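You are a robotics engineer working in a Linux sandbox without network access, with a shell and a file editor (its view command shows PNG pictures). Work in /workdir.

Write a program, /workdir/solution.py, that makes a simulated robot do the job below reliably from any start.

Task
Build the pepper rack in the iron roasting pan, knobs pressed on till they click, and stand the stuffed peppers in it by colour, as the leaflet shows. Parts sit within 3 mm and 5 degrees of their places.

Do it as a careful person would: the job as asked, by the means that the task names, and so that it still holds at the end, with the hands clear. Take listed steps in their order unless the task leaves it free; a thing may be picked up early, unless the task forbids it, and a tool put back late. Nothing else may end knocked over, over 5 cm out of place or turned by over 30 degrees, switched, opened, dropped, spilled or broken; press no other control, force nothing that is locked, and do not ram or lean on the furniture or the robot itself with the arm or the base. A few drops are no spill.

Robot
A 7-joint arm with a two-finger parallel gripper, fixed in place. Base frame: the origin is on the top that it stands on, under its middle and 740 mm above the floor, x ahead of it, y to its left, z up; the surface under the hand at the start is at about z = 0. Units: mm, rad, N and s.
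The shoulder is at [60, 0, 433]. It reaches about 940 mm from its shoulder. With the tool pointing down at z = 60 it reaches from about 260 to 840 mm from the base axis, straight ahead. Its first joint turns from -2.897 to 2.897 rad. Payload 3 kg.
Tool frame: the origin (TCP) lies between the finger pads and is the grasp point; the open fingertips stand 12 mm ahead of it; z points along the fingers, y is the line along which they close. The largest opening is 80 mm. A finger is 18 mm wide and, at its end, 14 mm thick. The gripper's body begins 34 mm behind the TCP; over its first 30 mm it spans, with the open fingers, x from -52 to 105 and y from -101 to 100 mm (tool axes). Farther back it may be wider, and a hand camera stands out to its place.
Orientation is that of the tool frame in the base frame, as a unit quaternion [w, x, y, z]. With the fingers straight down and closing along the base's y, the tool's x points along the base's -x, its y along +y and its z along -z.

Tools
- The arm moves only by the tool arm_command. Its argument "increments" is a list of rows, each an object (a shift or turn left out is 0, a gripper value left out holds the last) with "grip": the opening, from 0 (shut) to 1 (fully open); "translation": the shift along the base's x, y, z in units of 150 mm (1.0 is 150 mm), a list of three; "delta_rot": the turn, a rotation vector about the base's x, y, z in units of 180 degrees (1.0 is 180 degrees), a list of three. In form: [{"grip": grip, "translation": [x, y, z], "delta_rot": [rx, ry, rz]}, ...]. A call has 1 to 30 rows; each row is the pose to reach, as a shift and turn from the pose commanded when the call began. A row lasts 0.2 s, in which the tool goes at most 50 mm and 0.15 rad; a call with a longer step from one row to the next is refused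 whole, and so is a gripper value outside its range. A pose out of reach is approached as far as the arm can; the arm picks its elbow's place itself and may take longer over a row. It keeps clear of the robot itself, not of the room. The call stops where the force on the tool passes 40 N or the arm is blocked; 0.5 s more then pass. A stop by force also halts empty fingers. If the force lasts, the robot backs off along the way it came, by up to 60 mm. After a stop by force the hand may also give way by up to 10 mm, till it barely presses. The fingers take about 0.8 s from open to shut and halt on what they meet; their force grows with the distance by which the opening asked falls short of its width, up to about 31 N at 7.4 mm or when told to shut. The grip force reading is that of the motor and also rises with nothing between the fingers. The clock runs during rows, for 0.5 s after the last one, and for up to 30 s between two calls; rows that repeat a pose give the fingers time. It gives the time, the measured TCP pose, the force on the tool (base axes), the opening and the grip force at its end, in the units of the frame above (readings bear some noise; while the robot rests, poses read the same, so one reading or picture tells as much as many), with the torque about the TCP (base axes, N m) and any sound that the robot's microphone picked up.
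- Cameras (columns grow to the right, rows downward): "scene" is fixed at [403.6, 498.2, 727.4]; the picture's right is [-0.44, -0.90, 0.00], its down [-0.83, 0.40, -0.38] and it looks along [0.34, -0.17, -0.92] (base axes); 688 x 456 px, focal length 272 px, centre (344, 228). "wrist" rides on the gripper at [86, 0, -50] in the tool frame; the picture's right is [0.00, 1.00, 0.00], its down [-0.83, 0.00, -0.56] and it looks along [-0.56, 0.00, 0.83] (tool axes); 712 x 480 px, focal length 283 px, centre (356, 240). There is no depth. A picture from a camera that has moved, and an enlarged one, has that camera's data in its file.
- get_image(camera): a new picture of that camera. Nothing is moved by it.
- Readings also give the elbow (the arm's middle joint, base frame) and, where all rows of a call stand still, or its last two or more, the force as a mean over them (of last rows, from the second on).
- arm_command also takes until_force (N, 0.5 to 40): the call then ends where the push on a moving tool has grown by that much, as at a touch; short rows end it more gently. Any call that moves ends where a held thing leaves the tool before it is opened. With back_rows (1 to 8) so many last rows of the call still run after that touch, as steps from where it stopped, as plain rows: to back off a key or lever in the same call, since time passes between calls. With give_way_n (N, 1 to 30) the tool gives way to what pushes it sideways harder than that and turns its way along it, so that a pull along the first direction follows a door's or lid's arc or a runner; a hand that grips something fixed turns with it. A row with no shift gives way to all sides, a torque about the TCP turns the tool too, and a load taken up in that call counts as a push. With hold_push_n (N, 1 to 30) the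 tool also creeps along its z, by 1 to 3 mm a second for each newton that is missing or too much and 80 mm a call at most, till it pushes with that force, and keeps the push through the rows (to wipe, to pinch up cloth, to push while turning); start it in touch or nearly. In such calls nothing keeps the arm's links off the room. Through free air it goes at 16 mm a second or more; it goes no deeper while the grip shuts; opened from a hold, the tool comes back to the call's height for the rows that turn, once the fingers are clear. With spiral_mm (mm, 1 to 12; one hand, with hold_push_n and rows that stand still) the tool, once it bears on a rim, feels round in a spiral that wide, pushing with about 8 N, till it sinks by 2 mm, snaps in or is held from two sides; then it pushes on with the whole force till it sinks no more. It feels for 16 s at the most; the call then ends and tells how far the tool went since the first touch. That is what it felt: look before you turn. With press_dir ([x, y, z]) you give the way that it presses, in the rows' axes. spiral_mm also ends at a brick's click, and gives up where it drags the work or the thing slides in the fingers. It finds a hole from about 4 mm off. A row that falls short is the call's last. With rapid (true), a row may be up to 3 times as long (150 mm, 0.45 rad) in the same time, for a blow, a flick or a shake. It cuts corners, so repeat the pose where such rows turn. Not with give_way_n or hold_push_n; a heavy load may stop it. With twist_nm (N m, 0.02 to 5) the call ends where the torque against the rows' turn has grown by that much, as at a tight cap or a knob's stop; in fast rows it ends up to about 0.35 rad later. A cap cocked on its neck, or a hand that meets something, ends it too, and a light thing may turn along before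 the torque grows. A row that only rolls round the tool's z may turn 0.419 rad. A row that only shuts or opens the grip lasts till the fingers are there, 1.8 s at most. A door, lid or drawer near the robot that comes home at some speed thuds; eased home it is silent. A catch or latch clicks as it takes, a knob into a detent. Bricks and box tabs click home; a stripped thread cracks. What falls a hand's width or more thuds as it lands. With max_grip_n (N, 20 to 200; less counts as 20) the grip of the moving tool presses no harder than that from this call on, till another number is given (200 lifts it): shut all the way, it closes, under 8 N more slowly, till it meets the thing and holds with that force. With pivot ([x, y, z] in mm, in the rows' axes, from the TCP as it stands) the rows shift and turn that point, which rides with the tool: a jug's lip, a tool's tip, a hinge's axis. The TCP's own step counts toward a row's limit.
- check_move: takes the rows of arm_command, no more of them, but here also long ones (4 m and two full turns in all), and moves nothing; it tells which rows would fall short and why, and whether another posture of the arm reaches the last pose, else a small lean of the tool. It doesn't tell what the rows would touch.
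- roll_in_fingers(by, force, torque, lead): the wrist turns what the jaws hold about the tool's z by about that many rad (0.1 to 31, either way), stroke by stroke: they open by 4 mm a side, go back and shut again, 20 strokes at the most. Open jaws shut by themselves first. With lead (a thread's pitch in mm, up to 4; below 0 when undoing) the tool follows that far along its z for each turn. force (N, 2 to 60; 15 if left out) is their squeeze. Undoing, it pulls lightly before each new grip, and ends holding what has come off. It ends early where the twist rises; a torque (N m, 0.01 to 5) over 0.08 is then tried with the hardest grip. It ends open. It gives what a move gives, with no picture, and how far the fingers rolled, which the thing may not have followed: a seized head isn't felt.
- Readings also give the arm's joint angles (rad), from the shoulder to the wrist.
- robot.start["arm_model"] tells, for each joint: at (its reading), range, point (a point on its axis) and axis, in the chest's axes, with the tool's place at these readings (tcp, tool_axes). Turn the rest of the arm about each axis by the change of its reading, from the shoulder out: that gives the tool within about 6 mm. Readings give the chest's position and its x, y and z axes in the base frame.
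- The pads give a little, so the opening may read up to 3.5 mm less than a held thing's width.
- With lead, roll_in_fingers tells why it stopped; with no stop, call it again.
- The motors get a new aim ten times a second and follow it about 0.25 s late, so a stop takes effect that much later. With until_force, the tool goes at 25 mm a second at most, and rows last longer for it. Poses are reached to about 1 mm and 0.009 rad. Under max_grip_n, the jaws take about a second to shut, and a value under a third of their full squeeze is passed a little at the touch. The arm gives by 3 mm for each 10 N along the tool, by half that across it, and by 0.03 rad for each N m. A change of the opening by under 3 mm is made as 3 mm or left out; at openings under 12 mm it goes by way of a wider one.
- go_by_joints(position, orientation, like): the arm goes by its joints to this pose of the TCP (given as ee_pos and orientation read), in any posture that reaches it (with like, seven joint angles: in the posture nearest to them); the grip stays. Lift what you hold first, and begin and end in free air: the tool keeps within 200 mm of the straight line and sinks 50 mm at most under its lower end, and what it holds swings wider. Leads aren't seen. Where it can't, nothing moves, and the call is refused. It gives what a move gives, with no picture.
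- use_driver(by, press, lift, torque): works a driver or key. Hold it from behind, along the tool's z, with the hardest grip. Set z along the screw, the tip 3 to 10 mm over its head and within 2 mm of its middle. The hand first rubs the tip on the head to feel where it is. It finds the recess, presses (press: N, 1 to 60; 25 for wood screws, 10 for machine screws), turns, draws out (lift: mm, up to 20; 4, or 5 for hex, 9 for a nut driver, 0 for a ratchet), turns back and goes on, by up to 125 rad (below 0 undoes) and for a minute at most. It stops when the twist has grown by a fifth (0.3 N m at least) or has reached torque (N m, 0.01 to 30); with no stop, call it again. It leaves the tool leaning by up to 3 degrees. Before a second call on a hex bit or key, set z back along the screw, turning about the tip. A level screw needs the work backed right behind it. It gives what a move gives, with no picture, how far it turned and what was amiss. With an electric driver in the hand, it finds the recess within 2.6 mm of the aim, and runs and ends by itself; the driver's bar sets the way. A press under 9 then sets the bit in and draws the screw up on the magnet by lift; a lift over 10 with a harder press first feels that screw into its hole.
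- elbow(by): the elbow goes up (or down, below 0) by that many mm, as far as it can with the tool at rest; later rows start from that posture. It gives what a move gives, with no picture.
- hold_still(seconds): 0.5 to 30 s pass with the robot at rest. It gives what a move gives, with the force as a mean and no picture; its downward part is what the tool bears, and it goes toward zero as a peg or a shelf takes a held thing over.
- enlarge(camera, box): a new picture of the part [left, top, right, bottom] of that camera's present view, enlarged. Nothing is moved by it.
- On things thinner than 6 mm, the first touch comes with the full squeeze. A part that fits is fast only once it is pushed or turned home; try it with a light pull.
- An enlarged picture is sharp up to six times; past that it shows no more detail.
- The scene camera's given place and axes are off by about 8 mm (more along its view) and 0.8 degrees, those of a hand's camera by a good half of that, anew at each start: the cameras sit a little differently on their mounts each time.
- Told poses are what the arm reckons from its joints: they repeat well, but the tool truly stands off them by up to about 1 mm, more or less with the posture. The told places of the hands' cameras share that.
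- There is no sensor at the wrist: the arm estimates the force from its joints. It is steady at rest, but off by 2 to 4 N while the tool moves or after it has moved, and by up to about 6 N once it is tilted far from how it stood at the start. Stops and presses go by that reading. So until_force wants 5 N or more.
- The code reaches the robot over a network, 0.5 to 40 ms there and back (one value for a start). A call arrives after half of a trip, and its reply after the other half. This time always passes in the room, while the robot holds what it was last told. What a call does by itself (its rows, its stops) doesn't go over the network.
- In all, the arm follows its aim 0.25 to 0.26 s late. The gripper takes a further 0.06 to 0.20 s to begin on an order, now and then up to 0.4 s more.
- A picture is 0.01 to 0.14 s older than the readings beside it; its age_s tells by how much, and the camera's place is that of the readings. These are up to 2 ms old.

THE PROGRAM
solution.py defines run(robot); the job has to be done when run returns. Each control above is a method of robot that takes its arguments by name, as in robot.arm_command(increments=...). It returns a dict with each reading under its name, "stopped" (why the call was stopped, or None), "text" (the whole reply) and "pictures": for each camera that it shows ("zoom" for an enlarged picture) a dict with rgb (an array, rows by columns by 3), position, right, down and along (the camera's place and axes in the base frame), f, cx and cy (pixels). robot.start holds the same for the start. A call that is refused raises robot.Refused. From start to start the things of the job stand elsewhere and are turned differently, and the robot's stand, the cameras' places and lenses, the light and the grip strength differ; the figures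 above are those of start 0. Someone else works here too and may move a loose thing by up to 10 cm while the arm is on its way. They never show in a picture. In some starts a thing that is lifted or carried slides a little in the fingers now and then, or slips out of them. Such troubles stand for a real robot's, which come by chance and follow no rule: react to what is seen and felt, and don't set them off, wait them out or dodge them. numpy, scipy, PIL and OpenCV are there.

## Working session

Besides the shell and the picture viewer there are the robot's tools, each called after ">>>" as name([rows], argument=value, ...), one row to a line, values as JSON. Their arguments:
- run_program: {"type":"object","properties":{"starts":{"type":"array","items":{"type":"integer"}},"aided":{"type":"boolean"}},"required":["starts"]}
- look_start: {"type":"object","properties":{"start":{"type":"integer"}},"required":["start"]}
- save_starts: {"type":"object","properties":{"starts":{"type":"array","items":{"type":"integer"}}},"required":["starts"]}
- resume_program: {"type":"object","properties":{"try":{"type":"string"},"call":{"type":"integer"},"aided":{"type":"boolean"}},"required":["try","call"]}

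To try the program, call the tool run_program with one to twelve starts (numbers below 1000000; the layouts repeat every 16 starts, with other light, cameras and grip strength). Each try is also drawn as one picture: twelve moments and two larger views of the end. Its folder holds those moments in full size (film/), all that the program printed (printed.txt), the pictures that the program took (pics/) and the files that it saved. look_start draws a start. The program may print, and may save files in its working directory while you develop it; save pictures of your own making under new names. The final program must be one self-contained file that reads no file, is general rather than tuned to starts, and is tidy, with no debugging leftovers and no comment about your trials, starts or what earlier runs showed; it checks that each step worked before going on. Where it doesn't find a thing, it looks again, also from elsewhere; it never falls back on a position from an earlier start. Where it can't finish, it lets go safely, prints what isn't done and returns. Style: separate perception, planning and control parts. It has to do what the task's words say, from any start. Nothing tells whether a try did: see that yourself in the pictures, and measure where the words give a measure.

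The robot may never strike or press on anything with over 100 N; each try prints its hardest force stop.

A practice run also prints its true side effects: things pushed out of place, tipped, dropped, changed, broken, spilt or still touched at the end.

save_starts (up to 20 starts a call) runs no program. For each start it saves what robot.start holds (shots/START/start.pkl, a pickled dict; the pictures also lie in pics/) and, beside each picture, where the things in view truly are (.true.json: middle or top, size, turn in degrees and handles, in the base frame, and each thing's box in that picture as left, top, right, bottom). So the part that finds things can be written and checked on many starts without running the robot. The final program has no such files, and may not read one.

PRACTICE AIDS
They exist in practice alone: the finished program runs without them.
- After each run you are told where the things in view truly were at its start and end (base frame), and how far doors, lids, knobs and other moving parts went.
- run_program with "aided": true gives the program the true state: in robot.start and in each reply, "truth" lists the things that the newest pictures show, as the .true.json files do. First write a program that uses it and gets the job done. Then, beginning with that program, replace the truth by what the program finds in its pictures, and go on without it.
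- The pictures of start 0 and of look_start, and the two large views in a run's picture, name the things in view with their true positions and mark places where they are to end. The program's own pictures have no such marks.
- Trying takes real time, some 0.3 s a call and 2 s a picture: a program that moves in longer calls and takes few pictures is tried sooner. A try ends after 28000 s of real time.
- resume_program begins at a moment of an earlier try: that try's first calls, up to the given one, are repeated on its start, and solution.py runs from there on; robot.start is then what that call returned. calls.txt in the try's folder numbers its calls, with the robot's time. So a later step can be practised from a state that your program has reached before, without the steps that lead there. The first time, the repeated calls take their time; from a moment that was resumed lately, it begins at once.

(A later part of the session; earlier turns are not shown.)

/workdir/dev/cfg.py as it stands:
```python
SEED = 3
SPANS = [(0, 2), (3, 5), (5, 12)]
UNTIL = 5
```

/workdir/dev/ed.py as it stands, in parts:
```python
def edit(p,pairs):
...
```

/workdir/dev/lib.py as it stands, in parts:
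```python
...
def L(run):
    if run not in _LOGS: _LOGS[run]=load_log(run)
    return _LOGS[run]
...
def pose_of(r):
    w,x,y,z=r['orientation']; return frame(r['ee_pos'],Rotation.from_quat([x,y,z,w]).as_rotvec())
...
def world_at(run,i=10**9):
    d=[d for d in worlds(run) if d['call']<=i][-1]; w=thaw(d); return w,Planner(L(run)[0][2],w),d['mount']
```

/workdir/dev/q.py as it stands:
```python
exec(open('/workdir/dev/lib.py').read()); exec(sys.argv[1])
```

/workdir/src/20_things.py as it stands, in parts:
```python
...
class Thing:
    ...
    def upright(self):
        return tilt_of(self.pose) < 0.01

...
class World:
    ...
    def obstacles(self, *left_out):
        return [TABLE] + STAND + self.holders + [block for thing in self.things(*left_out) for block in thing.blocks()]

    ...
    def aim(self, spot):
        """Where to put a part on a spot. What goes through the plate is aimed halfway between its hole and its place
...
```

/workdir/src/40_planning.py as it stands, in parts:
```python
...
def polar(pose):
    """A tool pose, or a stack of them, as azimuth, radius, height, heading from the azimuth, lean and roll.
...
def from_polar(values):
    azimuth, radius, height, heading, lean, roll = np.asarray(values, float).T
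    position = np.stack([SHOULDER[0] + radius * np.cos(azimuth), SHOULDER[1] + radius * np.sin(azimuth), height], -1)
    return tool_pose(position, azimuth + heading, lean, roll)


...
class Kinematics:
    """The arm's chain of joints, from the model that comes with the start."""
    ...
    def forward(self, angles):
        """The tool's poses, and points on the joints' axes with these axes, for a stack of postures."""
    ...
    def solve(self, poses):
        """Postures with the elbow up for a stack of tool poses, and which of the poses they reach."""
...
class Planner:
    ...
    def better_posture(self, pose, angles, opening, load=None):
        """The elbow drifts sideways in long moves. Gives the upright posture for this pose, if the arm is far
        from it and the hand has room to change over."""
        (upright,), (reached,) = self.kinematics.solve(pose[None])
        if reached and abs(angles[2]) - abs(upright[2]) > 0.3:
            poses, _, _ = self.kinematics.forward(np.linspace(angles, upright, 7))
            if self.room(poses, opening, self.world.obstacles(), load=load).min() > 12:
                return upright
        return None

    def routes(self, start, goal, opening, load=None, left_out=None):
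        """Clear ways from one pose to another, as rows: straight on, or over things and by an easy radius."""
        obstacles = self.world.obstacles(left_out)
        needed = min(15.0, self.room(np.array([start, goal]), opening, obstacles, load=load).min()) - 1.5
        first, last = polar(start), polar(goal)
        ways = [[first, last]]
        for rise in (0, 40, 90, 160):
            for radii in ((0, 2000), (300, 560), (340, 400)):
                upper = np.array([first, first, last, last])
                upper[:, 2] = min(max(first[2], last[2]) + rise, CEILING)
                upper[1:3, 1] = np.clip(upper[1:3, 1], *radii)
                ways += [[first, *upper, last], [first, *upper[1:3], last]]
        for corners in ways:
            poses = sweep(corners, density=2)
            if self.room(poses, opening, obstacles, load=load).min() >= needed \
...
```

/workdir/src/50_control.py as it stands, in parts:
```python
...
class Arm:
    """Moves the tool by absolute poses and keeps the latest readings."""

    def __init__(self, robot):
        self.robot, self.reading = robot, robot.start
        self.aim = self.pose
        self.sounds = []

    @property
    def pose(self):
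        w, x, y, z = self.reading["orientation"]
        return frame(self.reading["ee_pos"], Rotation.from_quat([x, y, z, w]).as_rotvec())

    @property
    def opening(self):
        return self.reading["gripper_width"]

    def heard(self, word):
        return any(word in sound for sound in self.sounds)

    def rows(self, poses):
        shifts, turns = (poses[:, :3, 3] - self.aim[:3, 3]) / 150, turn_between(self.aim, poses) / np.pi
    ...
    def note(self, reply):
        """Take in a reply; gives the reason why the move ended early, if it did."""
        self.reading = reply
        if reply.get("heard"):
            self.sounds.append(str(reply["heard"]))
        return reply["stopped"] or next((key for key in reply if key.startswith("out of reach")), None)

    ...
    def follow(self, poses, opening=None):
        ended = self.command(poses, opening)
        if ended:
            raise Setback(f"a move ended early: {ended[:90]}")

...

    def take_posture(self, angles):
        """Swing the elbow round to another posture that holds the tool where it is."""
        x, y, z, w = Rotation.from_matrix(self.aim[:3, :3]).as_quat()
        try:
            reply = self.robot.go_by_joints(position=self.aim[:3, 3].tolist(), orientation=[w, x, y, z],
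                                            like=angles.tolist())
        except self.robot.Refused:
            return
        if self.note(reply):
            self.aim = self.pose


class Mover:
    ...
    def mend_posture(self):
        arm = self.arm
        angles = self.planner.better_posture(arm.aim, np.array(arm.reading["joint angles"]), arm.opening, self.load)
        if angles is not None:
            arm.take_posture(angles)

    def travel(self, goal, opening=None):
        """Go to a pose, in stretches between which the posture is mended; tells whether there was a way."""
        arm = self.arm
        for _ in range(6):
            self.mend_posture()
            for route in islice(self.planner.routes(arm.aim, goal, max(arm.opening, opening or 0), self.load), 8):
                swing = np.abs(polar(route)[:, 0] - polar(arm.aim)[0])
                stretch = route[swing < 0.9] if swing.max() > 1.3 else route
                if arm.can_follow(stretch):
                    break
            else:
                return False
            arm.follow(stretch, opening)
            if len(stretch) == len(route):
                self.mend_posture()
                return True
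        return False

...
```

>>> run_program(starts=[146,147,152,153,154,155,156,157], aided=true)

```text
start 146: the program ran to its end; ended at 797 s after 585 calls; force stops 0; side effects: none; picture: runs/027_start146/film.png
truly, at the start (base frame, mm): iron roasting pan middle [396.0, 0.0, 10.0], turned -141.0 degrees; rack leg middle [217.0, -113.0, 38.0], turned -138.0 degrees; rack leg middle [165.0, -160.0, 38.0], turned -138.0 degrees; holed plate middle [239.0, -295.0, 29.0], turned -138.0 degrees; stuffed pepper middle [622.0, 296.0, 40.0], turned -135.0 degrees; stuffed pepper middle [622.0, 217.0, 40.0], turned -135.0 degrees; stuffed pepper middle [542.0, 138.0, 40.0], turned -135.0 degrees; stuffed pepper middle [622.0, 138.0, 40.0], turned -135.0 degrees; stuffed pepper middle [582.0, 257.0, 40.0], turned -135.0 degrees; stuffed pepper middle [503.0, 177.0, 40.0], turned -135.0 degrees; stuffed pepper middle [701.0, 217.0, 40.0], turned -135.0 degrees; stuffed pepper middle [582.0, 177.0, 40.0], turned -135.0 degrees; stuffed pepper middle [542.0, 217.0, 40.0], turned -135.0 degrees; stuffed pepper middle [661.0, 257.0, 40.0], turned -135.0 degrees; stuffed pepper middle [582.0, 98.0, 40.0], turned -135.0 degrees; wooden knob middle [105.0, -225.0, 24.0], turned -76.0 degrees
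truly, at the end (base frame, mm): iron roasting pan middle [396.0, 0.0, 10.0], turned -141.0 degrees; holed plate middle [396.0, 1.0, 52.0], turned -142.0 degrees; stuffed pepper middle [622.0, 296.0, 40.0], turned -135.0 degrees; stuffed pepper middle [622.0, 217.0, 40.0], turned -135.0 degrees; stuffed pepper middle [542.0, 138.0, 40.0], turned -135.0 degrees; stuffed pepper middle [622.0, 138.0, 40.0], turned -135.0 degrees; stuffed pepper middle [582.0, 257.0, 40.0], turned -135.0 degrees; stuffed pepper middle [503.0, 177.0, 40.0], turned -135.0 degrees; stuffed pepper middle [701.0, 217.0, 40.0], turned -135.0 degrees; stuffed pepper middle [582.0, 177.0, 40.0], turned -135.0 degrees; stuffed pepper middle [542.0, 217.0, 40.0], turned -135.0 degrees; stuffed pepper middle [661.0, 257.0, 40.0], turned -135.0 degrees; stuffed pepper middle [582.0, 98.0, 40.0], turned -135.0 degrees; wooden knob middle [307.0, -70.0, 64.0], turned -27.0 degrees; wooden knob middle [486.0, 72.0, 64.0], turned 5.0 degrees; pepper filling block middle [602.0, 197.0, 18.0], turned -135.0 degrees
cpu 181 calls 586 [131] Setback: dropped on purpose.|[182] Setback: no way was found to move a leg.|[228] Setback: the fingers did not get hold of the leg.|[460] Setback: dropped on purpose.|[584] Setback: test is built.

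start 147: the program ran to its end; ended at 908 s after 687 calls; force stops 0; side effects: none; picture: runs/027_start147/film.png
truly, at the start (base frame, mm): iron roasting pan middle [373.0, -78.0, 10.0], turned 135.0 degrees; rack leg middle [136.0, -172.0, 38.0], turned -135.0 degrees; rack leg middle [86.0, -222.0, 38.0], turned -135.0 degrees; holed plate middle [167.0, -353.0, 29.0], turned -135.0 degrees; stuffed pepper middle [551.0, 225.0, 40.0], turned -135.0 degrees; stuffed pepper middle [551.0, 146.0, 40.0], turned -135.0 degrees; stuffed pepper middle [472.0, 67.0, 40.0], turned -135.0 degrees; stuffed pepper middle [551.0, 67.0, 40.0], turned -135.0 degrees; stuffed pepper middle [511.0, 186.0, 40.0], turned -135.0 degrees; stuffed pepper middle [432.0, 107.0, 40.0], turned -135.0 degrees; stuffed pepper middle [630.0, 146.0, 40.0], turned -135.0 degrees; stuffed pepper middle [511.0, 107.0, 40.0], turned -135.0 degrees; stuffed pepper middle [472.0, 146.0, 40.0], turned -135.0 degrees; stuffed pepper middle [590.0, 186.0, 40.0], turned -135.0 degrees; stuffed pepper middle [511.0, 27.0, 40.0], turned -135.0 degrees; wooden knob middle [37.0, -271.0, 24.0], turned 45.0 degrees
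truly, at the end (base frame, mm): iron roasting pan middle [373.0, -78.0, 10.0], turned 135.0 degrees; holed plate middle [373.0, -78.0, 52.0], turned -46.0 degrees; stuffed pepper middle [551.0, 225.0, 40.0], turned -135.0 degrees; stuffed pepper middle [472.0, 67.0, 40.0], turned -135.0 degrees; stuffed pepper middle [551.0, 67.0, 40.0], turned -135.0 degrees; stuffed pepper middle [511.0, 186.0, 40.0], turned -135.0 degrees; stuffed pepper middle [432.0, 107.0, 40.0], turned -135.0 degrees; stuffed pepper middle [511.0, 107.0, 40.0], turned -135.0 degrees; stuffed pepper middle [472.0, 146.0, 40.0], turned -135.0 degrees; stuffed pepper middle [511.0, 27.0, 40.0], turned -135.0 degrees; wooden knob middle [452.0, -159.0, 64.0], turned -151.0 degrees; wooden knob middle [292.0, 4.0, 64.0], turned 144.0 degrees; rack leaflet middle [495.0, -315.0, 133.0], turned -134.0 degrees; pepper filling block middle [531.0, 126.0, 18.0], turned -135.0 degrees; ribbed parts board middle [121.0, -307.0, 11.0], turned -135.0 degrees
cpu 180 calls 688 back: the fingers did not get hold of the leg.|[272] Setback: the fingers did not get hold of the leg.|[331] Setback: the leg did not go home.|[470] Setback: dropped on purpose.|[506] Setback: the knob is not where it was.|[566] Setback: no way was found to move a knob.|[686] Setback: test is built.

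start 152: the program ran to its end; ended at 333 s after 279 calls; force stops 0; side effects: none; picture: runs/027_start152/film.png
truly, at the start (base frame, mm): iron roasting pan middle [555.0, 148.0, 10.0], turned -136.0 degrees; rack leg middle [357.0, 29.0, 38.0], turned -137.0 degrees; rack leg middle [306.0, -19.0, 38.0], turned -137.0 degrees; holed plate middle [383.0, -152.0, 29.0], turned -137.0 degrees; stuffed pepper middle [763.0, 438.0, 40.0], turned -135.0 degrees; stuffed pepper middle [763.0, 358.0, 40.0], turned -135.0 degrees; stuffed pepper middle [684.0, 279.0, 40.0], turned -135.0 degrees; stuffed pepper middle [763.0, 279.0, 40.0], turned -135.0 degrees; stuffed pepper middle [723.0, 398.0, 40.0], turned -135.0 degrees; stuffed pepper middle [644.0, 319.0, 40.0], turned -135.0 degrees; stuffed pepper middle [842.0, 358.0, 40.0], turned -135.0 degrees; stuffed pepper middle [723.0, 319.0, 40.0], turned -135.0 degrees; stuffed pepper middle [684.0, 358.0, 40.0], turned -135.0 degrees; stuffed pepper middle [803.0, 398.0, 40.0], turned -135.0 degrees; stuffed pepper middle [723.0, 240.0, 40.0], turned -135.0 degrees; wooden knob middle [255.0, -67.0, 24.0], turned 43.0 degrees
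truly, at the end (base frame, mm): iron roasting pan middle [555.0, 148.0, 10.0], turned -136.0 degrees; rack leg middle [473.0, 69.0, 35.0], turned -136.0 degrees; holed plate middle [555.0, 148.0, 52.0], turned -136.0 degrees; stuffed pepper middle [763.0, 438.0, 40.0], turned -135.0 degrees; stuffed pepper middle [723.0, 398.0, 40.0], turned -135.0 degrees; wooden knob middle [474.0, 69.0, 64.0], turned 72.0 degrees; ribbed parts board middle [339.0, -105.0, 11.0], turned -137.0 degrees; rack leaflet middle [805.0, 21.0, 133.0], turned -129.0 degrees; pepper filling block middle [743.0, 339.0, 18.0], turned -135.0 degrees
cpu 43 calls 280 [61] Setback: dropped on purpose.|[199] Setback: dropped on purpose.|[278] Setback: test is built.

start 153: the program ran to its end; ended at 317 s after 275 calls; force stops 0; side effects: none; picture: runs/027_start153/film.png
truly, at the start (base frame, mm): iron roasting pan middle [543.0, 134.0, 10.0], turned -141.0 degrees; rack leg middle [350.0, 44.0, 38.0], turned -135.0 degrees; rack leg middle [301.0, -6.0, 38.0], turned -135.0 degrees; holed plate middle [381.0, -137.0, 29.0], turned -135.0 degrees; stuffed pepper middle [763.0, 438.0, 40.0], turned -135.0 degrees; stuffed pepper middle [763.0, 358.0, 40.0], turned -135.0 degrees; stuffed pepper middle [684.0, 279.0, 40.0], turned -135.0 degrees; stuffed pepper middle [763.0, 279.0, 40.0], turned -135.0 degrees; stuffed pepper middle [723.0, 398.0, 40.0], turned -135.0 degrees; stuffed pepper middle [644.0, 319.0, 40.0], turned -135.0 degrees; stuffed pepper middle [842.0, 358.0, 40.0], turned -135.0 degrees; stuffed pepper middle [723.0, 319.0, 40.0], turned -135.0 degrees; stuffed pepper middle [684.0, 358.0, 40.0], turned -135.0 degrees; stuffed pepper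 middle [803.0, 398.0, 40.0], turned -135.0 degrees; stuffed pepper middle [723.0, 240.0, 40.0], turned -135.0 degrees; wooden knob middle [263.0, -76.0, 24.0], turned -24.0 degrees
truly, at the end (base frame, mm): iron roasting pan middle [543.0, 134.0, 10.0], turned -141.0 degrees; holed plate middle [543.0, 133.0, 52.0], turned -141.0 degrees; stuffed pepper middle [763.0, 438.0, 40.0], turned -135.0 degrees; stuffed pepper middle [763.0, 358.0, 40.0], turned -135.0 degrees; stuffed pepper middle [684.0, 279.0, 40.0], turned -135.0 degrees; stuffed pepper middle [763.0, 279.0, 40.0], turned -135.0 degrees; stuffed pepper middle [723.0, 398.0, 40.0], turned -135.0 degrees; stuffed pepper middle [644.0, 319.0, 40.0], turned -135.0 degrees; stuffed pepper middle [842.0, 358.0, 40.0], turned -135.0 degrees; stuffed pepper middle [723.0, 319.0, 40.0], turned -135.0 degrees; stuffed pepper middle [684.0, 358.0, 40.0], turned -135.0 degrees; stuffed pepper middle [803.0, 398.0, 40.0], turned -135.0 degrees; stuffed pepper middle [723.0, 240.0, 40.0], turned -135.0 degrees; wooden knob middle [456.0, 62.0, 64.0], turned 0.0 degrees; wooden knob middle [631.0, 206.0, 64.0], turned -173.0 degrees; ribbed parts board middle [336.0, -91.0, 11.0], turned -135.0 degrees
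cpu 42 calls 276 [63] Setback: dropped on purpose.|[199] Setback: dropped on purpose.|[274] Setback: test is built.

start 154: the program ran to its end; ended at 340 s after 279 calls; force stops 0; side effects: none; picture: runs/027_start154/film.png
truly, at the start (base frame, mm): iron roasting pan middle [492.0, -109.0, 10.0], turned -46.0 degrees; rack leg middle [611.0, -273.0, 38.0], turned -46.0 degrees; rack leg middle [659.0, -323.0, 38.0], turned -46.0 degrees; holed plate middle [791.0, -243.0, 29.0], turned -46.0 degrees; stuffed pepper middle [199.0, 127.0, 40.0], turned -45.0 degrees; stuffed pepper middle [278.0, 127.0, 40.0], turned -45.0 degrees; stuffed pepper middle [357.0, 47.0, 40.0], turned -45.0 degrees; stuffed pepper middle [357.0, 127.0, 40.0], turned -45.0 degrees; stuffed pepper middle [238.0, 87.0, 40.0], turned -45.0 degrees; stuffed pepper middle [317.0, 8.0, 40.0], turned -45.0 degrees; stuffed pepper middle [278.0, 206.0, 40.0], turned -45.0 degrees; stuffed pepper middle [317.0, 87.0, 40.0], turned -45.0 degrees; stuffed pepper middle [278.0, 47.0, 40.0], turned -45.0 degrees; stuffed pepper middle [238.0, 166.0, 40.0], turned -45.0 degrees; stuffed pepper middle [397.0, 87.0, 40.0], turned -45.0 degrees; wooden knob middle [705.0, -407.0, 24.0], turned -170.0 degrees
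truly, at the end (base frame, mm): iron roasting pan middle [492.0, -109.0, 10.0], turned -46.0 degrees; rack leg middle [412.0, -27.0, 35.0], turned -46.0 degrees; holed plate middle [491.0, -109.0, 52.0], turned -46.0 degrees; stuffed pepper middle [199.0, 127.0, 40.0], turned -45.0 degrees; stuffed pepper middle [278.0, 127.0, 40.0], turned -45.0 degrees; stuffed pepper middle [357.0, 47.0, 40.0], turned -45.0 degrees; stuffed pepper middle [357.0, 127.0, 40.0], turned -45.0 degrees; stuffed pepper middle [238.0, 87.0, 40.0], turned -45.0 degrees; stuffed pepper middle [317.0, 8.0, 40.0], turned -45.0 degrees; stuffed pepper middle [278.0, 206.0, 40.0], turned -45.0 degrees; stuffed pepper middle [317.0, 87.0, 40.0], turned -45.0 degrees; stuffed pepper middle [278.0, 47.0, 40.0], turned -45.0 degrees; stuffed pepper middle [238.0, 166.0, 40.0], turned -45.0 degrees; stuffed pepper middle [397.0, 87.0, 40.0], turned -45.0 degrees; wooden knob middle [571.0, -192.0, 64.0], turned -156.0 degrees; wooden knob middle [412.0, -27.0, 64.0], turned 52.0 degrees
cpu 42 calls 280 [60] Setback: dropped on purpose.|[224] Setback: dropped on purpose.|[278] Setback: test is built.

start 155: the program ran to its end; ended at 388 s after 1804 calls; force stops 0; side effects: none; picture: runs/027_start155/film.png
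truly, at the start (base frame, mm): iron roasting pan middle [304.0, 201.0, 10.0], turned -166.0 degrees; rack leg middle [236.0, -25.0, 38.0], turned -90.0 degrees; rack leg middle [236.0, -95.0, 38.0], turned -90.0 degrees; holed plate middle [386.0, -130.0, 29.0], turned -90.0 degrees; stuffed pepper middle [230.0, 549.0, 40.0], turned -90.0 degrees; stuffed pepper middle [286.0, 493.0, 40.0], turned -90.0 degrees; stuffed pepper middle [286.0, 381.0, 40.0], turned -90.0 degrees; stuffed pepper middle [342.0, 437.0, 40.0], turned -90.0 degrees; stuffed pepper middle [230.0, 493.0, 40.0], turned -90.0 degrees; stuffed pepper middle [230.0, 381.0, 40.0], turned -90.0 degrees; stuffed pepper middle [342.0, 549.0, 40.0], turned -90.0 degrees; stuffed pepper middle [286.0, 437.0, 40.0], turned -90.0 degrees; stuffed pepper middle [230.0, 437.0, 40.0], turned -90.0 degrees; stuffed pepper middle [286.0, 549.0, 40.0], turned -90.0 degrees; stuffed pepper middle [342.0, 381.0, 40.0], turned -90.0 degrees; wooden knob middle [236.0, -165.0, 24.0], turned 90.0 degrees
truly, at the end (base frame, mm): iron roasting pan middle [304.0, 201.0, 10.0], turned -166.0 degrees; rack leg middle [236.0, -25.0, 38.0], turned -90.0 degrees; rack leg middle [405.0, 226.0, 24.0], turned -175.0 degrees; holed plate middle [386.0, -130.0, 29.0], turned -90.0 degrees; stuffed pepper middle [230.0, 549.0, 40.0], turned -90.0 degrees; stuffed pepper middle [286.0, 493.0, 40.0], turned -90.0 degrees; stuffed pepper middle [286.0, 381.0, 40.0], turned -90.0 degrees; stuffed pepper middle [342.0, 437.0, 40.0], turned -90.0 degrees; stuffed pepper middle [230.0, 493.0, 40.0], turned -90.0 degrees; stuffed pepper middle [230.0, 381.0, 40.0], turned -90.0 degrees; stuffed pepper middle [342.0, 549.0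, 40.0], turned -90.0 degrees; stuffed pepper middle [286.0, 437.0, 40.0], turned -90.0 degrees; stuffed pepper middle [230.0, 437.0, 40.0], turned -90.0 degrees; stuffed pepper middle [286.0, 549.0, 40.0], turned -90.0 degrees; stuffed pepper middle [342.0, 381.0, 40.0], turned -90.0 degrees; wooden knob middle [236.0, -166.0, 24.0], turned 92.0 degrees
cpu 192 calls 1805 s not found again.|[1279] Setback: the pan was not found again.|[1409] Setback: the pan was not found again.|[1539] Setback: the pan was not found again.|[1669] Setback: the pan was not found again.|[1799] Setback: the pan was not found again.|[1799] Giving up: too many attempts brought no progress.

start 156: the program ran to its end; ended at 333 s after 288 calls; force stops 0; side effects: none; picture: runs/027_start156/film.png
truly, at the start (base frame, mm): iron roasting pan middle [336.0, -136.0, 10.0], turned -132.0 degrees; rack leg middle [114.0, -220.0, 38.0], turned -135.0 degrees; rack leg middle [64.0, -269.0, 38.0], turned -135.0 degrees; holed plate middle [146.0, -400.0, 29.0], turned -135.0 degrees; stuffed pepper middle [516.0, 190.0, 40.0], turned -135.0 degrees; stuffed pepper middle [516.0, 111.0, 40.0], turned -135.0 degrees; stuffed pepper middle [436.0, 32.0, 40.0], turned -135.0 degrees; stuffed pepper middle [515.0, 32.0, 40.0], turned -135.0 degrees; stuffed pepper middle [476.0, 151.0, 40.0], turned -135.0 degrees; stuffed pepper middle [397.0, 71.0, 40.0], turned -135.0 degrees; stuffed pepper middle [595.0, 111.0, 40.0], turned -135.0 degrees; stuffed pepper middle [476.0, 71.0, 40.0], turned -135.0 degrees; stuffed pepper middle [436.0, 111.0, 40.0], turned -135.0 degrees; stuffed pepper middle [555.0, 151.0, 40.0], turned -135.0 degrees; stuffed pepper middle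 [476.0, -8.0, 40.0], turned -135.0 degrees; wooden knob middle [44.0, -323.0, 24.0], turned 47.0 degrees
truly, at the end (base frame, mm): iron roasting pan middle [336.0, -136.0, 10.0], turned -132.0 degrees; rack leg middle [411.0, -51.0, 35.0], turned -132.0 degrees; holed plate middle [336.0, -136.0, 52.0], turned -131.0 degrees; stuffed pepper middle [516.0, 190.0, 40.0], turned -135.0 degrees; stuffed pepper middle [516.0, 111.0, 40.0], turned -135.0 degrees; stuffed pepper middle [436.0, 32.0, 40.0], turned -135.0 degrees; stuffed pepper middle [515.0, 32.0, 40.0], turned -135.0 degrees; stuffed pepper middle [476.0, 151.0, 40.0], turned -135.0 degrees; stuffed pepper middle [397.0, 71.0, 40.0], turned -135.0 degrees; stuffed pepper middle [595.0, 111.0, 40.0], turned -135.0 degrees; stuffed pepper middle [476.0, 71.0, 40.0], turned -135.0 degrees; stuffed pepper middle [436.0, 111.0, 40.0], turned -135.0 degrees; stuffed pepper middle [555.0, 151.0, 40.0], turned -135.0 degrees; stuffed pepper middle [476.0, -8.0, 40.0], turned -135.0 degrees; wooden knob middle [261.0, -222.0, 64.0], turned 95.0 degrees; wooden knob middle [411.0, -50.0, 64.0], turned 107.0 degrees
cpu 42 calls 289 [62] Setback: dropped on purpose.|[207] Setback: dropped on purpose.|[287] Setback: test is built.

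start 157: the program ran to its end; ended at 336 s after 288 calls; force stops 0; side effects: none; picture: runs/027_start157/film.png
truly, at the start (base frame, mm): iron roasting pan middle [534.0, 135.0, 10.0], turned -131.0 degrees; rack leg middle [361.0, 28.0, 38.0], turned -135.0 degrees; rack leg middle [312.0, -22.0, 38.0], turned -135.0 degrees; holed plate middle [393.0, -153.0, 29.0], turned -135.0 degrees; stuffed pepper middle [763.0, 438.0, 40.0], turned -135.0 degrees; stuffed pepper middle [763.0, 358.0, 40.0], turned -135.0 degrees; stuffed pepper middle [684.0, 279.0, 40.0], turned -135.0 degrees; stuffed pepper middle [763.0, 279.0, 40.0], turned -135.0 degrees; stuffed pepper middle [723.0, 398.0, 40.0], turned -135.0 degrees; stuffed pepper middle [644.0, 319.0, 40.0], turned -135.0 degrees; stuffed pepper middle [842.0, 358.0, 40.0], turned -135.0 degrees; stuffed pepper middle [723.0, 319.0, 40.0], turned -135.0 degrees; stuffed pepper middle [684.0, 358.0, 40.0], turned -135.0 degrees; stuffed pepper middle [803.0, 398.0, 40.0], turned -135.0 degrees; stuffed pepper middle [723.0, 240.0, 40.0], turned -135.0 degrees; wooden knob middle [291.0, -68.0, 24.0], turned -179.0 degrees
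truly, at the end (base frame, mm): iron roasting pan middle [534.0, 135.0, 10.0], turned -131.0 degrees; rack leg middle [608.0, 221.0, 35.0], turned -131.0 degrees; holed plate middle [534.0, 135.0, 52.0], turned -131.0 degrees; stuffed pepper middle [763.0, 438.0, 40.0], turned -135.0 degrees; stuffed pepper middle [763.0, 358.0, 40.0], turned -135.0 degrees; stuffed pepper middle [684.0, 279.0, 40.0], turned -135.0 degrees; stuffed pepper middle [763.0, 279.0, 40.0], turned -135.0 degrees; stuffed pepper middle [723.0, 398.0, 40.0], turned -135.0 degrees; stuffed pepper middle [644.0, 319.0, 40.0], turned -135.0 degrees; stuffed pepper middle [842.0, 358.0, 40.0], turned -135.0 degrees; stuffed pepper middle [723.0, 319.0, 40.0], turned -135.0 degrees; stuffed pepper middle [684.0, 358.0, 40.0], turned -135.0 degrees; stuffed pepper middle [803.0, 398.0, 40.0], turned -135.0 degrees; stuffed pepper middle [723.0, 240.0, 40.0], turned -135.0 degrees; wooden knob middle [608.0, 221.0, 64.0], turned 123.0 degrees; wooden knob middle [460.0, 49.0, 64.0], turned 132.0 degrees
cpu 42 calls 289 [95] Setback: dropped on purpose.|[204] Setback: dropped on purpose.|[287] Setback: test is built.
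```

```bash
cd /workdir && cut -c1-190 runs/027_start155/out.txt | sed -n '8,40p'; OMP_NUM_THREADS=1 python dev/q.py "
lg=L('027_start155')
import collections
last=[i for i,(n,k,r) in enumerate(lg) if n in('arm_command','go_by_joints')]
print(last[-22:])
for i in last[-20:-12]:
    n,k,r=lg[i]; print(i,n,r.get('ee_pos'),np.round(r.get('joint angles'),2),np.degrees(polar(pose_of(r))[[0,3,4,5]]).round(),r.get('stopped'))
i=[j for j,(n,k,r) in enumerate(lg) if n=='check_move' and j>last[-14]][0]
print(lg[i][2]['text'][:900])
"
```

```text
[46] find pepper 11 of 11 ['r[286, 492, 5]', 'g[230, 492, 5]', 'r[286, 380, 5]', 'g[286, 436, 5]', 'r[341, 436, 5]', 'g[230, 381, 5]', 'r[230, 548, 5]', 'y[230, 436, 5]', 'g[341, 547, 5]', '
[49] find pepper 11 of 11 ['g[342, 548, 5]', 'r[342, 437, 5]', 'y[286, 548, 5]', 'r[230, 548, 5]', 'g[286, 437, 5]', 'g[230, 493, 5]', 'y[342, 381, 5]', 'r[286, 492, 5]', 'g[230, 381, 5]', '
[56] TAKE leg 3.2 [28.0, -42.0, 0.0] [71.0, -42.0] [0.0, 0.0, 43.0]  83.6
[57]  see leg sup 0.80 clear 0.74 doubt 0.06 [0.2, -0.1] 0.3
[62] DROP leg 0 of 15 [236.0, -95.0, 121.0]
[64] Setback: dropped on purpose.
[76]  pan pan 3 0.87/0.11/261 ([-0.0, 0.1], -0.0)
[86]  see leg sup 0.19 clear 0.15 doubt 0.17 [-1.4, 4.0] 5.8
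[86] find leg 0 of 2 [] | [(0.51, 0.53, 291, -26), (0.58, 0.41, 165, -25), (0.22, 0.49, 317, -61), (0.34, 0.66, 320, -98), (0.33, 0.65, 320, -148)]
[86] fallen leg 140 14 0.79/0.91[236, -124, 18] az-90 tilt107 0.79/0.91[236, -124, 18] az-90 tilt107 0.79/0.91[236, -124, 18] az-90 tilt107
[96]  refit leg sup 0.84 clear 0.90 doubt 0.09 ev 246 [236, -124, 18] az-90 tilt106 3
[96]  see plate sup 1.00 clear 0.91 doubt 0.07 [-0.0, -0.1] -0.1
[96]  see leg sup 1.00 clear 0.91 doubt 0.13 [0.0, -0.0] 0.1
[96]  see knob sup 0.97 clear 0.81 doubt 0.12 [0.2, -0.2] 0.0
[96]  see knob sup 1.00 clear 0.86 doubt 0.13 [0.2, -0.2] 0.0
[101] TAKE leg 14.5 [29.0, -0.0, 16.0] [-104.0, -0.0] [11.5, -38.0, 20.0] phi-45 slantFalse to [405, 225, 24] az-166 tilt90 165.3
[110]  hand leg sup 0.87 doubt 0.14 [-0.2, 0.1, 0.6] [0.0, 0.2, -0.0]
[111]  pan pan 1 0.38/19.36/1 1.00/19.44/10 NO
[239] Setback: the pan was not found again.
[369] Setback: the pan was not found again.
[499] Setback: the pan was not found again.
[629] Setback: the pan was not found again.
[759] Setback: the pan was not found again.
[889] Setback: the pan was not found again.
[1019] Setback: the pan was not found again.
[1149] Setback: the pan was not found again.
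[1279] Setback: the pan was not found again.
[1409] Setback: the pan was not found again.
[1539] Setback: the pan was not found again.
[1669] Setback: the pan was not found again.
[1799] Setback: the pan was not found again.
[1799] Giving up: too many attempts brought no progress.
[1803] Not done: 2 x leg.
[630, 631, 760, 761, 890, 891, 1020, 1021, 1150, 1151, 1280, 1281, 1410, 1411, 1540, 1541, 1670, 1671, 1800, 1801, 1802, 1803]
760 arm_command [423.8, 190.8, 150.1] [ 0.03  0.65  0.6   2.12  2.48 -0.58 -0.69] [  28. -104.   -0.   -0.] None
761 arm_command [423.8, 190.8, 150.1] [ 0.03  0.65  0.6   2.12  2.48 -0.58 -0.69] [  28. -104.   -0.   -0.] None
890 arm_command [423.8, 190.8, 150.1] [ 0.03  0.65  0.6   2.12  2.48 -0.58 -0.69] [  28. -104.   -0.   -0.] None
891 arm_command [423.8, 190.8, 150.1] [ 0.03  0.65  0.6   2.12  2.48 -0.58 -0.69] [  28. -104.   -0.   -0.] None
1020 arm_command [423.8, 190.8, 150.1] [ 0.03  0.65  0.6   2.12  2.48 -0.58 -0.69] [  28. -104.   -0.   -0.] None
1021 arm_command [423.8, 190.8, 150.1] [ 0.03  0.65  0.6   2.12  2.48 -0.58 -0.69] [  28. -104.   -0.   -0.] None
1150 arm_command [423.8, 190.8, 150.1] [ 0.03  0.65  0.6   2.12  2.48 -0.58 -0.69] [  28. -104.   -0.   -0.] None
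1151 arm_command [423.8, 190.8, 150.1] [ 0.03  0.65  0.6   2.12  2.48 -0.58 -0.69] [  28. -104.   -0.   -0.] None
would fall short: row 6, 7, 8, 9, 10, 11, 12, 13, 14, 15, 16, 17, 18 (row 6: joint 5, 6 at its end (1 is at the shoulder); short by 4.0 mm and 0.07 rad; another posture of the arm reaches the last pose)
```

```bash
cd /workdir && OMP_NUM_THREADS=1 python dev/q.py "
lg=L('027_start155')
for i in range(96,114):
    n,k,r=lg[i]
    if n in('arm_command','go_by_joints'): print(i,n,len(k.get('increments',[])),r.get('ee_pos'),np.round(r.get('joint angles'),2),np.degrees(polar(pose_of(r))[[0,3,4,5]]).round(),r.get('stopped'))
    else: print(i,n,r.get('text','')[:150] if n=='check_move' else '')
print(np.round(lg[0][2]['arm_model']['range'],2).tolist())
w,pl,m=world_at('027_start155',100)
r=lg[760][2]; T=pose_of(r); q=np.array(r['joint angles'])
(u,),(ok,)=pl.kinematics.solve(T[None]); print(u.round(2),ok)
P,_,_=pl.kinematics.forward(np.linspace(q,u,7)); print(P[:,:3,3].round(), pl.room(P,40,w.obstacles()))
import glob,os
n=0;bad=[]
for d in sorted(glob.glob('runs/02[3-7]_*')):
    try: g=L(os.path.basename(d))
    except Exception: continue
    Q=np.array([r['joint angles'] for _,_,r in g if 'joint angles' in r])
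    print(os.path.basename(d)[1:],np.abs(Q[:,4]).max().round(1),Q[:,5].min().round(2),end=' | ')
"
```

```text
96 enlarge 
97 check_move every row is in reach
98 arm_command 15 [273.9, -117.4, 101.9] [-1.25  0.36  0.64  3.    0.44  0.01 -1.06] [-29.  29.   0.  16.] None
99 go_by_joints 0 [273.9, -117.4, 101.9] [-0.46  0.3   0.07  2.88  1.27  0.24 -1.66] [-29.  29.  -0.  16.] None
100 check_move every row is in reach
101 check_move every row is in reach
102 enlarge 
103 arm_command 3 [273.9, -117.2, 59.5] [-0.52  0.5   0.13  2.75  1.55  0.19 -1.96] [-29.  29.  -0.  16.] None
104 arm_command 7 [273.9, -117.2, 31.6] [-0.52  0.62  0.12  2.66  1.7   0.18 -2.12] [-29.  29.  -0.  16.] None
105 arm_command 1 [273.9, -117.3, 31.5] [-0.52  0.62  0.12  2.66  1.7   0.18 -2.12] [-29.  29.  -0.  16.] None
106 arm_command 4 [274.4, -117.5, 48.7] [-0.52  0.55  0.13  2.71  1.61  0.19 -2.02] [-29.  29.  -0.  16.] None
107 arm_command 3 [273.5, -117.3, 102.0] [-0.46  0.3   0.07  2.88  1.27  0.24 -1.66] [-29.  29.  -0.  16.] None
108 check_move every row is in reach
109 arm_command 12 [423.3, 191.2, 105.2] [ 0.02  0.77  0.63  2.12  2.24 -0.55 -0.48] [  28. -104.   -0.   -0.] None
110 get_image 
111 enlarge 
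112 check_move would fall short: row 8, 9, 10, 11, 12, 13, 14, 15, 16, 17, 18 (row 8: joint 5, 6 at its end (1 is at the shoulder); short by 9.0 mm and 0.14 rad; ano
113 check_move would fall short: row 3, 4, 5, 6, 7, 8, 9, 10, 11, 12, 13, 14, 15, 16, 17, 18, 19, 20, 21, 22 (row 3: joint 5, 6 at its end (1 is at the shoulder); sh
[[-2.86, 2.86], [-1.73, 1.73], [-2.86, 2.86], [0.1, 3.04], [-2.86, 2.86], [-0.58, 3.12], [-3.65, 2.08]]
[0.48 0.27 0.   2.67 0.02 0.21 1.79] True
[[424. 191. 150.]
 [480. 162. 147.]
 [521. 163. 156.]
 [534. 181. 164.]
 [517. 200. 165.]
 [477. 206. 159.]
 [424. 191. 150.]] [20. 20.  6.  1.  8. 20. 20.]
23_start124 1.3 -0.29 | 23_start125 2.2 -0.16 | 23_start126 1.4 -0.16 | 23_start127 1.5 -0.08 | 23_start128 1.6 -0.16 | 23_start129 1.4 -0.21 | 23_start130 1.4 -0.25 | 23_start131 1.3 -0.26 | 24_start127 1.5 -0.13 | 24_start130 1.5 -0.25 | 24_start136 1.6 -0.2 | 24_start137 2.2 -0.22 | 24_start140 1.4 -0.3 | 24_start142 1.4 -0.18 | 25_start132 2.1 -0.27 | 25_start133 1.4 -0.19 | 25_start134 1.6 -0.17 | 25_start135 1.4 -0.34 | 25_start138 0.8 -0.14 | 25_start139 1.8 -0.27 | 25_start141 2.2 -0.18 | 25_start143 1.9 -0.13 | 26_start144 2.2 -0.18 | 26_start145 1.4 -0.18 | 26_start146 2.4 -0.58 | 26_start147 2.5 -0.39 | 26_start148 2.2 -0.17 | 26_start149 1.5 -0.2 | 26_start150 2.3 -0.57 | 26_start151 1.7 -0.36 | 27_start146 2.4 -0.41 | 27_start147 2.1 -0.58 | 27_start152 1.3 -0.22 | 27_start153 1.6 -0.25 | 27_start154 0.9 -0.13 | 27_start155 2.8 -0.58 | 27_start156 1.4 -0.29 | 27_start157 2.2 -0.18 | 
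```

```bash
cd /workdir && cat > /tmp/q2.py <<'E'
exec(open('/workdir/dev/lib.py').read())
import glob,os
for d in sorted(glob.glob('runs/02[3-7]_*')):
    run=os.path.basename(d)
    try: g=L(run)
    except Exception: continue
    K=Kinematics(g[0][2])
    idx=[i for i,(n,k,r) in enumerate(g) if n in('arm_command','go_by_joints') and 'joint angles' in r and i<len(g)-1]
    Q=np.array([g[i][2]['joint angles'] for i in idx]); P=np.array([pose_of(g[i][2]) for i in idx])
    U,ok=K.solve(P)
    sel=np.flatnonzero(np.abs(Q[:,4]-U[:,4])>1.3)
    if len(sel): print(run,[(idx[j],*Q[j,[2,4,5]].round(1).tolist(),'u',*U[j,[4,5]].round(1).tolist(),g[idx[j]+1][0][:2]) for j in sel[:4]],len(sel))
E
OMP_NUM_THREADS=1 python /tmp/q2.py | cut -c1-230
```

```text
024_start136 [(306, -1.0, 1.1, 0.3, 'u', -1.3, 0.5, 'en'), (308, -0.9, 1.1, 0.3, 'u', -1.4, 0.5, 'ar'), (309, -0.8, 1.2, 0.2, 'u', -1.5, 0.5, 'ar'), (310, -0.8, 1.2, 0.2, 'u', -1.5, 0.5, 'ar')] 23
024_start137 [(337, -0.8, 1.0, 0.0, 'u', -1.5, 0.4, 'ar'), (353, -1.2, 1.3, 1.3, 'u', -0.0, 0.9, 'ch'), (357, -1.1, 1.3, 1.2, 'u', -0.0, 0.8, 'ar'), (358, -1.1, 1.3, 1.2, 'u', -0.0, 0.8, 'ar')] 31
025_start132 [(311, -0.4, 0.9, -0.3, 'u', -1.8, 0.2, 'ar'), (327, -1.2, 1.3, 1.3, 'u', 0.0, 1.0, 'ch'), (339, -1.2, 1.4, 1.0, 'u', 0.0, 0.4, 'ge'), (341, -1.1, 1.4, 1.0, 'u', -0.0, 0.3, 'ar')] 24
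026_start144 [(264, 0.0, -2.2, 0.3, 'u', -0.7, -0.6, 'ar')] 1
026_start146 [(235, 0.4, -0.7, -0.3, 'u', 1.9, 0.2, 'ar'), (380, 0.4, -0.5, -0.2, 'u', 1.6, 0.2, 'en'), (382, 0.2, -0.5, -0.3, 'u', 1.9, 0.1, 'ar'), (383, 0.2, -0.5, -0.3, 'u', 1.9, 0.1, 'ar')] 22
026_start147 [(348, 0.5, -1.4, -0.3, 'u', 1.8, 0.7, 'en'), (351, 0.4, -1.2, -0.4, 'u', 1.9, 0.7, 'ar'), (352, 0.4, -1.2, -0.4, 'u', 1.9, 0.7, 'ar'), (353, 0.4, -1.1, -0.4, 'u', 1.9, 0.7, 'ar')] 7
026_start150 [(172, 0.5, -0.5, -0.5, 'u', 2.2, 0.4, 'en'), (185, 0.3, -0.7, -0.6, 'u', 2.2, 0.4, 'ch'), (187, 0.5, -0.5, -0.6, 'u', 2.3, 0.4, 'en'), (200, 0.6, -0.5, -0.6, 'u', 2.3, 0.4, 'ar')] 11
027_start146 [(309, 1.0, -0.8, 1.2, 'u', 0.6, 1.1, 'ar'), (310, 1.0, -0.8, 1.2, 'u', 0.6, 1.1, 'ar'), (311, 1.0, -0.8, 1.2, 'u', 0.6, 1.1, 'ar'), (312, 1.0, -0.8, 1.2, 'u', 0.6, 1.0, 'ar')] 6
027_start147 [(215, -0.4, -2.1, -0.2, 'u', 0.1, -0.2, 'ar'), (371, 0.7, -1.4, 0.0, 'u', 1.8, 0.8, 'en'), (605, -0.1, 2.1, 0.3, 'u', 0.6, -0.5, 'ar'), (606, -0.1, 2.1, 0.3, 'u', 0.6, -0.5, 'ar')] 13
027_start155 [(109, 0.6, 2.2, -0.5, 'u', 0.0, 0.1, 'ge'), (240, 0.6, 2.2, -0.5, 'u', 0.0, 0.1, 'ar'), (241, 0.6, 2.5, -0.6, 'u', 0.0, 0.2, 'ch'), (370, 0.6, 2.5, -0.6, 'u', 0.0, 0.2, 'ar')] 29
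```

```bash
cd /workdir && cat > /tmp/e3.py <<'E'
exec(open('dev/ed.py').read())
edit('src/40_planning.py',[
('''        (upright,), (reached,) = self.kinematics.solve(pose[None])
        if reached and abs(angles[2]) - abs(upright[2]) > 0.3:
            poses, _, _ = self.kinematics.forward(np.linspace(angles, upright, 7))
            if self.room(poses, opening, self.world.obstacles(), load=load).min() > 12:
                return upright
        return None
''','''        (upright,), (reached,) = self.kinematics.solve(pose[None])
        drifted = reached and abs(angles[2]) - abs(upright[2]) > 0.3
        return upright if drifted and self.swing_room(angles, upright, opening, load).min() > 12 else None

    def way_out(self, pose, angles, opening, load=None):
        """If the arm has wound itself up: a pose nearby with its upright posture, to which it has room to swing."""
        shifts = [(0, outward, rise, 0, 0, 0) for rise in (0, 60, 120) for outward in (0, -60, 60, -120)]
        poses = from_polar(polar(pose) + shifts)
        postures, reached = self.kinematics.solve(poses)
        if np.abs(angles - postures[0]).max() > 1.3:
            for goal, posture in zip(poses[reached], postures[reached]):
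                room = self.swing_room(angles, posture, opening, load)
                if room[1:].min() > min(12, room[0]):
                    return posture, goal
        return None

    def swing_room(self, start, end, opening, load):
        """The hand's spare room along the way from one posture to another."""
        poses, _, _ = self.kinematics.forward(np.linspace(start, end, 9))
        return self.room(poses, opening, self.world.obstacles(), load)
'''),
])
edit('src/50_control.py',[
('''    def heard(self, word):
''','''    @property
    def angles(self):
        return np.array(self.reading["joint angles"])

    def heard(self, word):
'''),
('''    def take_posture(self, angles):
        """Swing the elbow round to another posture that holds the tool where it is."""
        x, y, z, w = Rotation.from_matrix(self.aim[:3, :3]).as_quat()
        try:
            reply = self.robot.go_by_joints(position=self.aim[:3, 3].tolist(), orientation=[w, x, y, z],
                                            like=angles.tolist())
        except self.robot.Refused:
            return
        if self.note(reply):
            self.aim = self.pose
''','''    def take_posture(self, angles, pose):
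        """Swing the joints round to a posture that holds the tool at a pose; tells whether the arm has moved."""
        x, y, z, w = Rotation.from_matrix(pose[:3, :3]).as_quat()
        try:
            reply = self.robot.go_by_joints(position=pose[:3, 3].tolist(), orientation=[w, x, y, z],
                                            like=angles.tolist())
        except self.robot.Refused:
            return False
        self.aim = self.pose if self.note(reply) else pose
        return True
'''),
('''        angles = self.planner.better_posture(arm.aim, np.array(arm.reading["joint angles"]), arm.opening, self.load)
        if angles is not None:
            arm.take_posture(angles)
''','''        angles = self.planner.better_posture(arm.aim, arm.angles, arm.opening, self.load)
        if angles is not None:
            arm.take_posture(angles, arm.aim)

    def unwind(self):
        """Leave a wound-up posture; tells whether that was done."""
        arm = self.arm
        way = self.planner.way_out(arm.aim, arm.angles, arm.opening, self.load)
        return way is not None and arm.take_posture(*way)
'''),
('''            else:
                return False
            arm.follow(stretch, opening)
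''','''            else:
                if self.unwind():
                    continue
                return False
            arm.follow(stretch, opening)
'''),
])
E
python /tmp/e3.py; ./mk.sh dev/hooks.py dev/cfg.py dev/drop.py dev/spy.py; cat > /tmp/q3.py <<'E'
exec(open('/workdir/dev/lib.py').read())
lg=L('027_start155'); w,pl,m=world_at('027_start155',100)
for i in (109,760):
    r=lg[i][2]; print(pl.way_out(pose_of(r),np.array(r['joint angles']),40))
E
OMP_NUM_THREADS=1 python /tmp/q3.py
```

```text
2174 solution.py
(array([ 0.47,  0.33,  0.01,  2.96, -0.01, -0.15,  1.82]), array([[ -0.24,   0.97,  -0.01, 317.11],
       [  0.97,   0.24,   0.  , 135.31],
       [  0.  ,  -0.01,  -1.  , 105.2 ],
       [  0.  ,   0.  ,   0.  ,   1.  ]]))
(array([0.49, 0.18, 0.  , 2.85, 0.04, 0.12, 1.78]), array([[ -0.24,   0.97,  -0.  , 370.66],
       [  0.97,   0.24,   0.  , 162.93],
       [  0.  ,  -0.  ,  -1.  , 150.1 ],
       [  0.  ,   0.  ,   0.  ,   1.  ]]))
```

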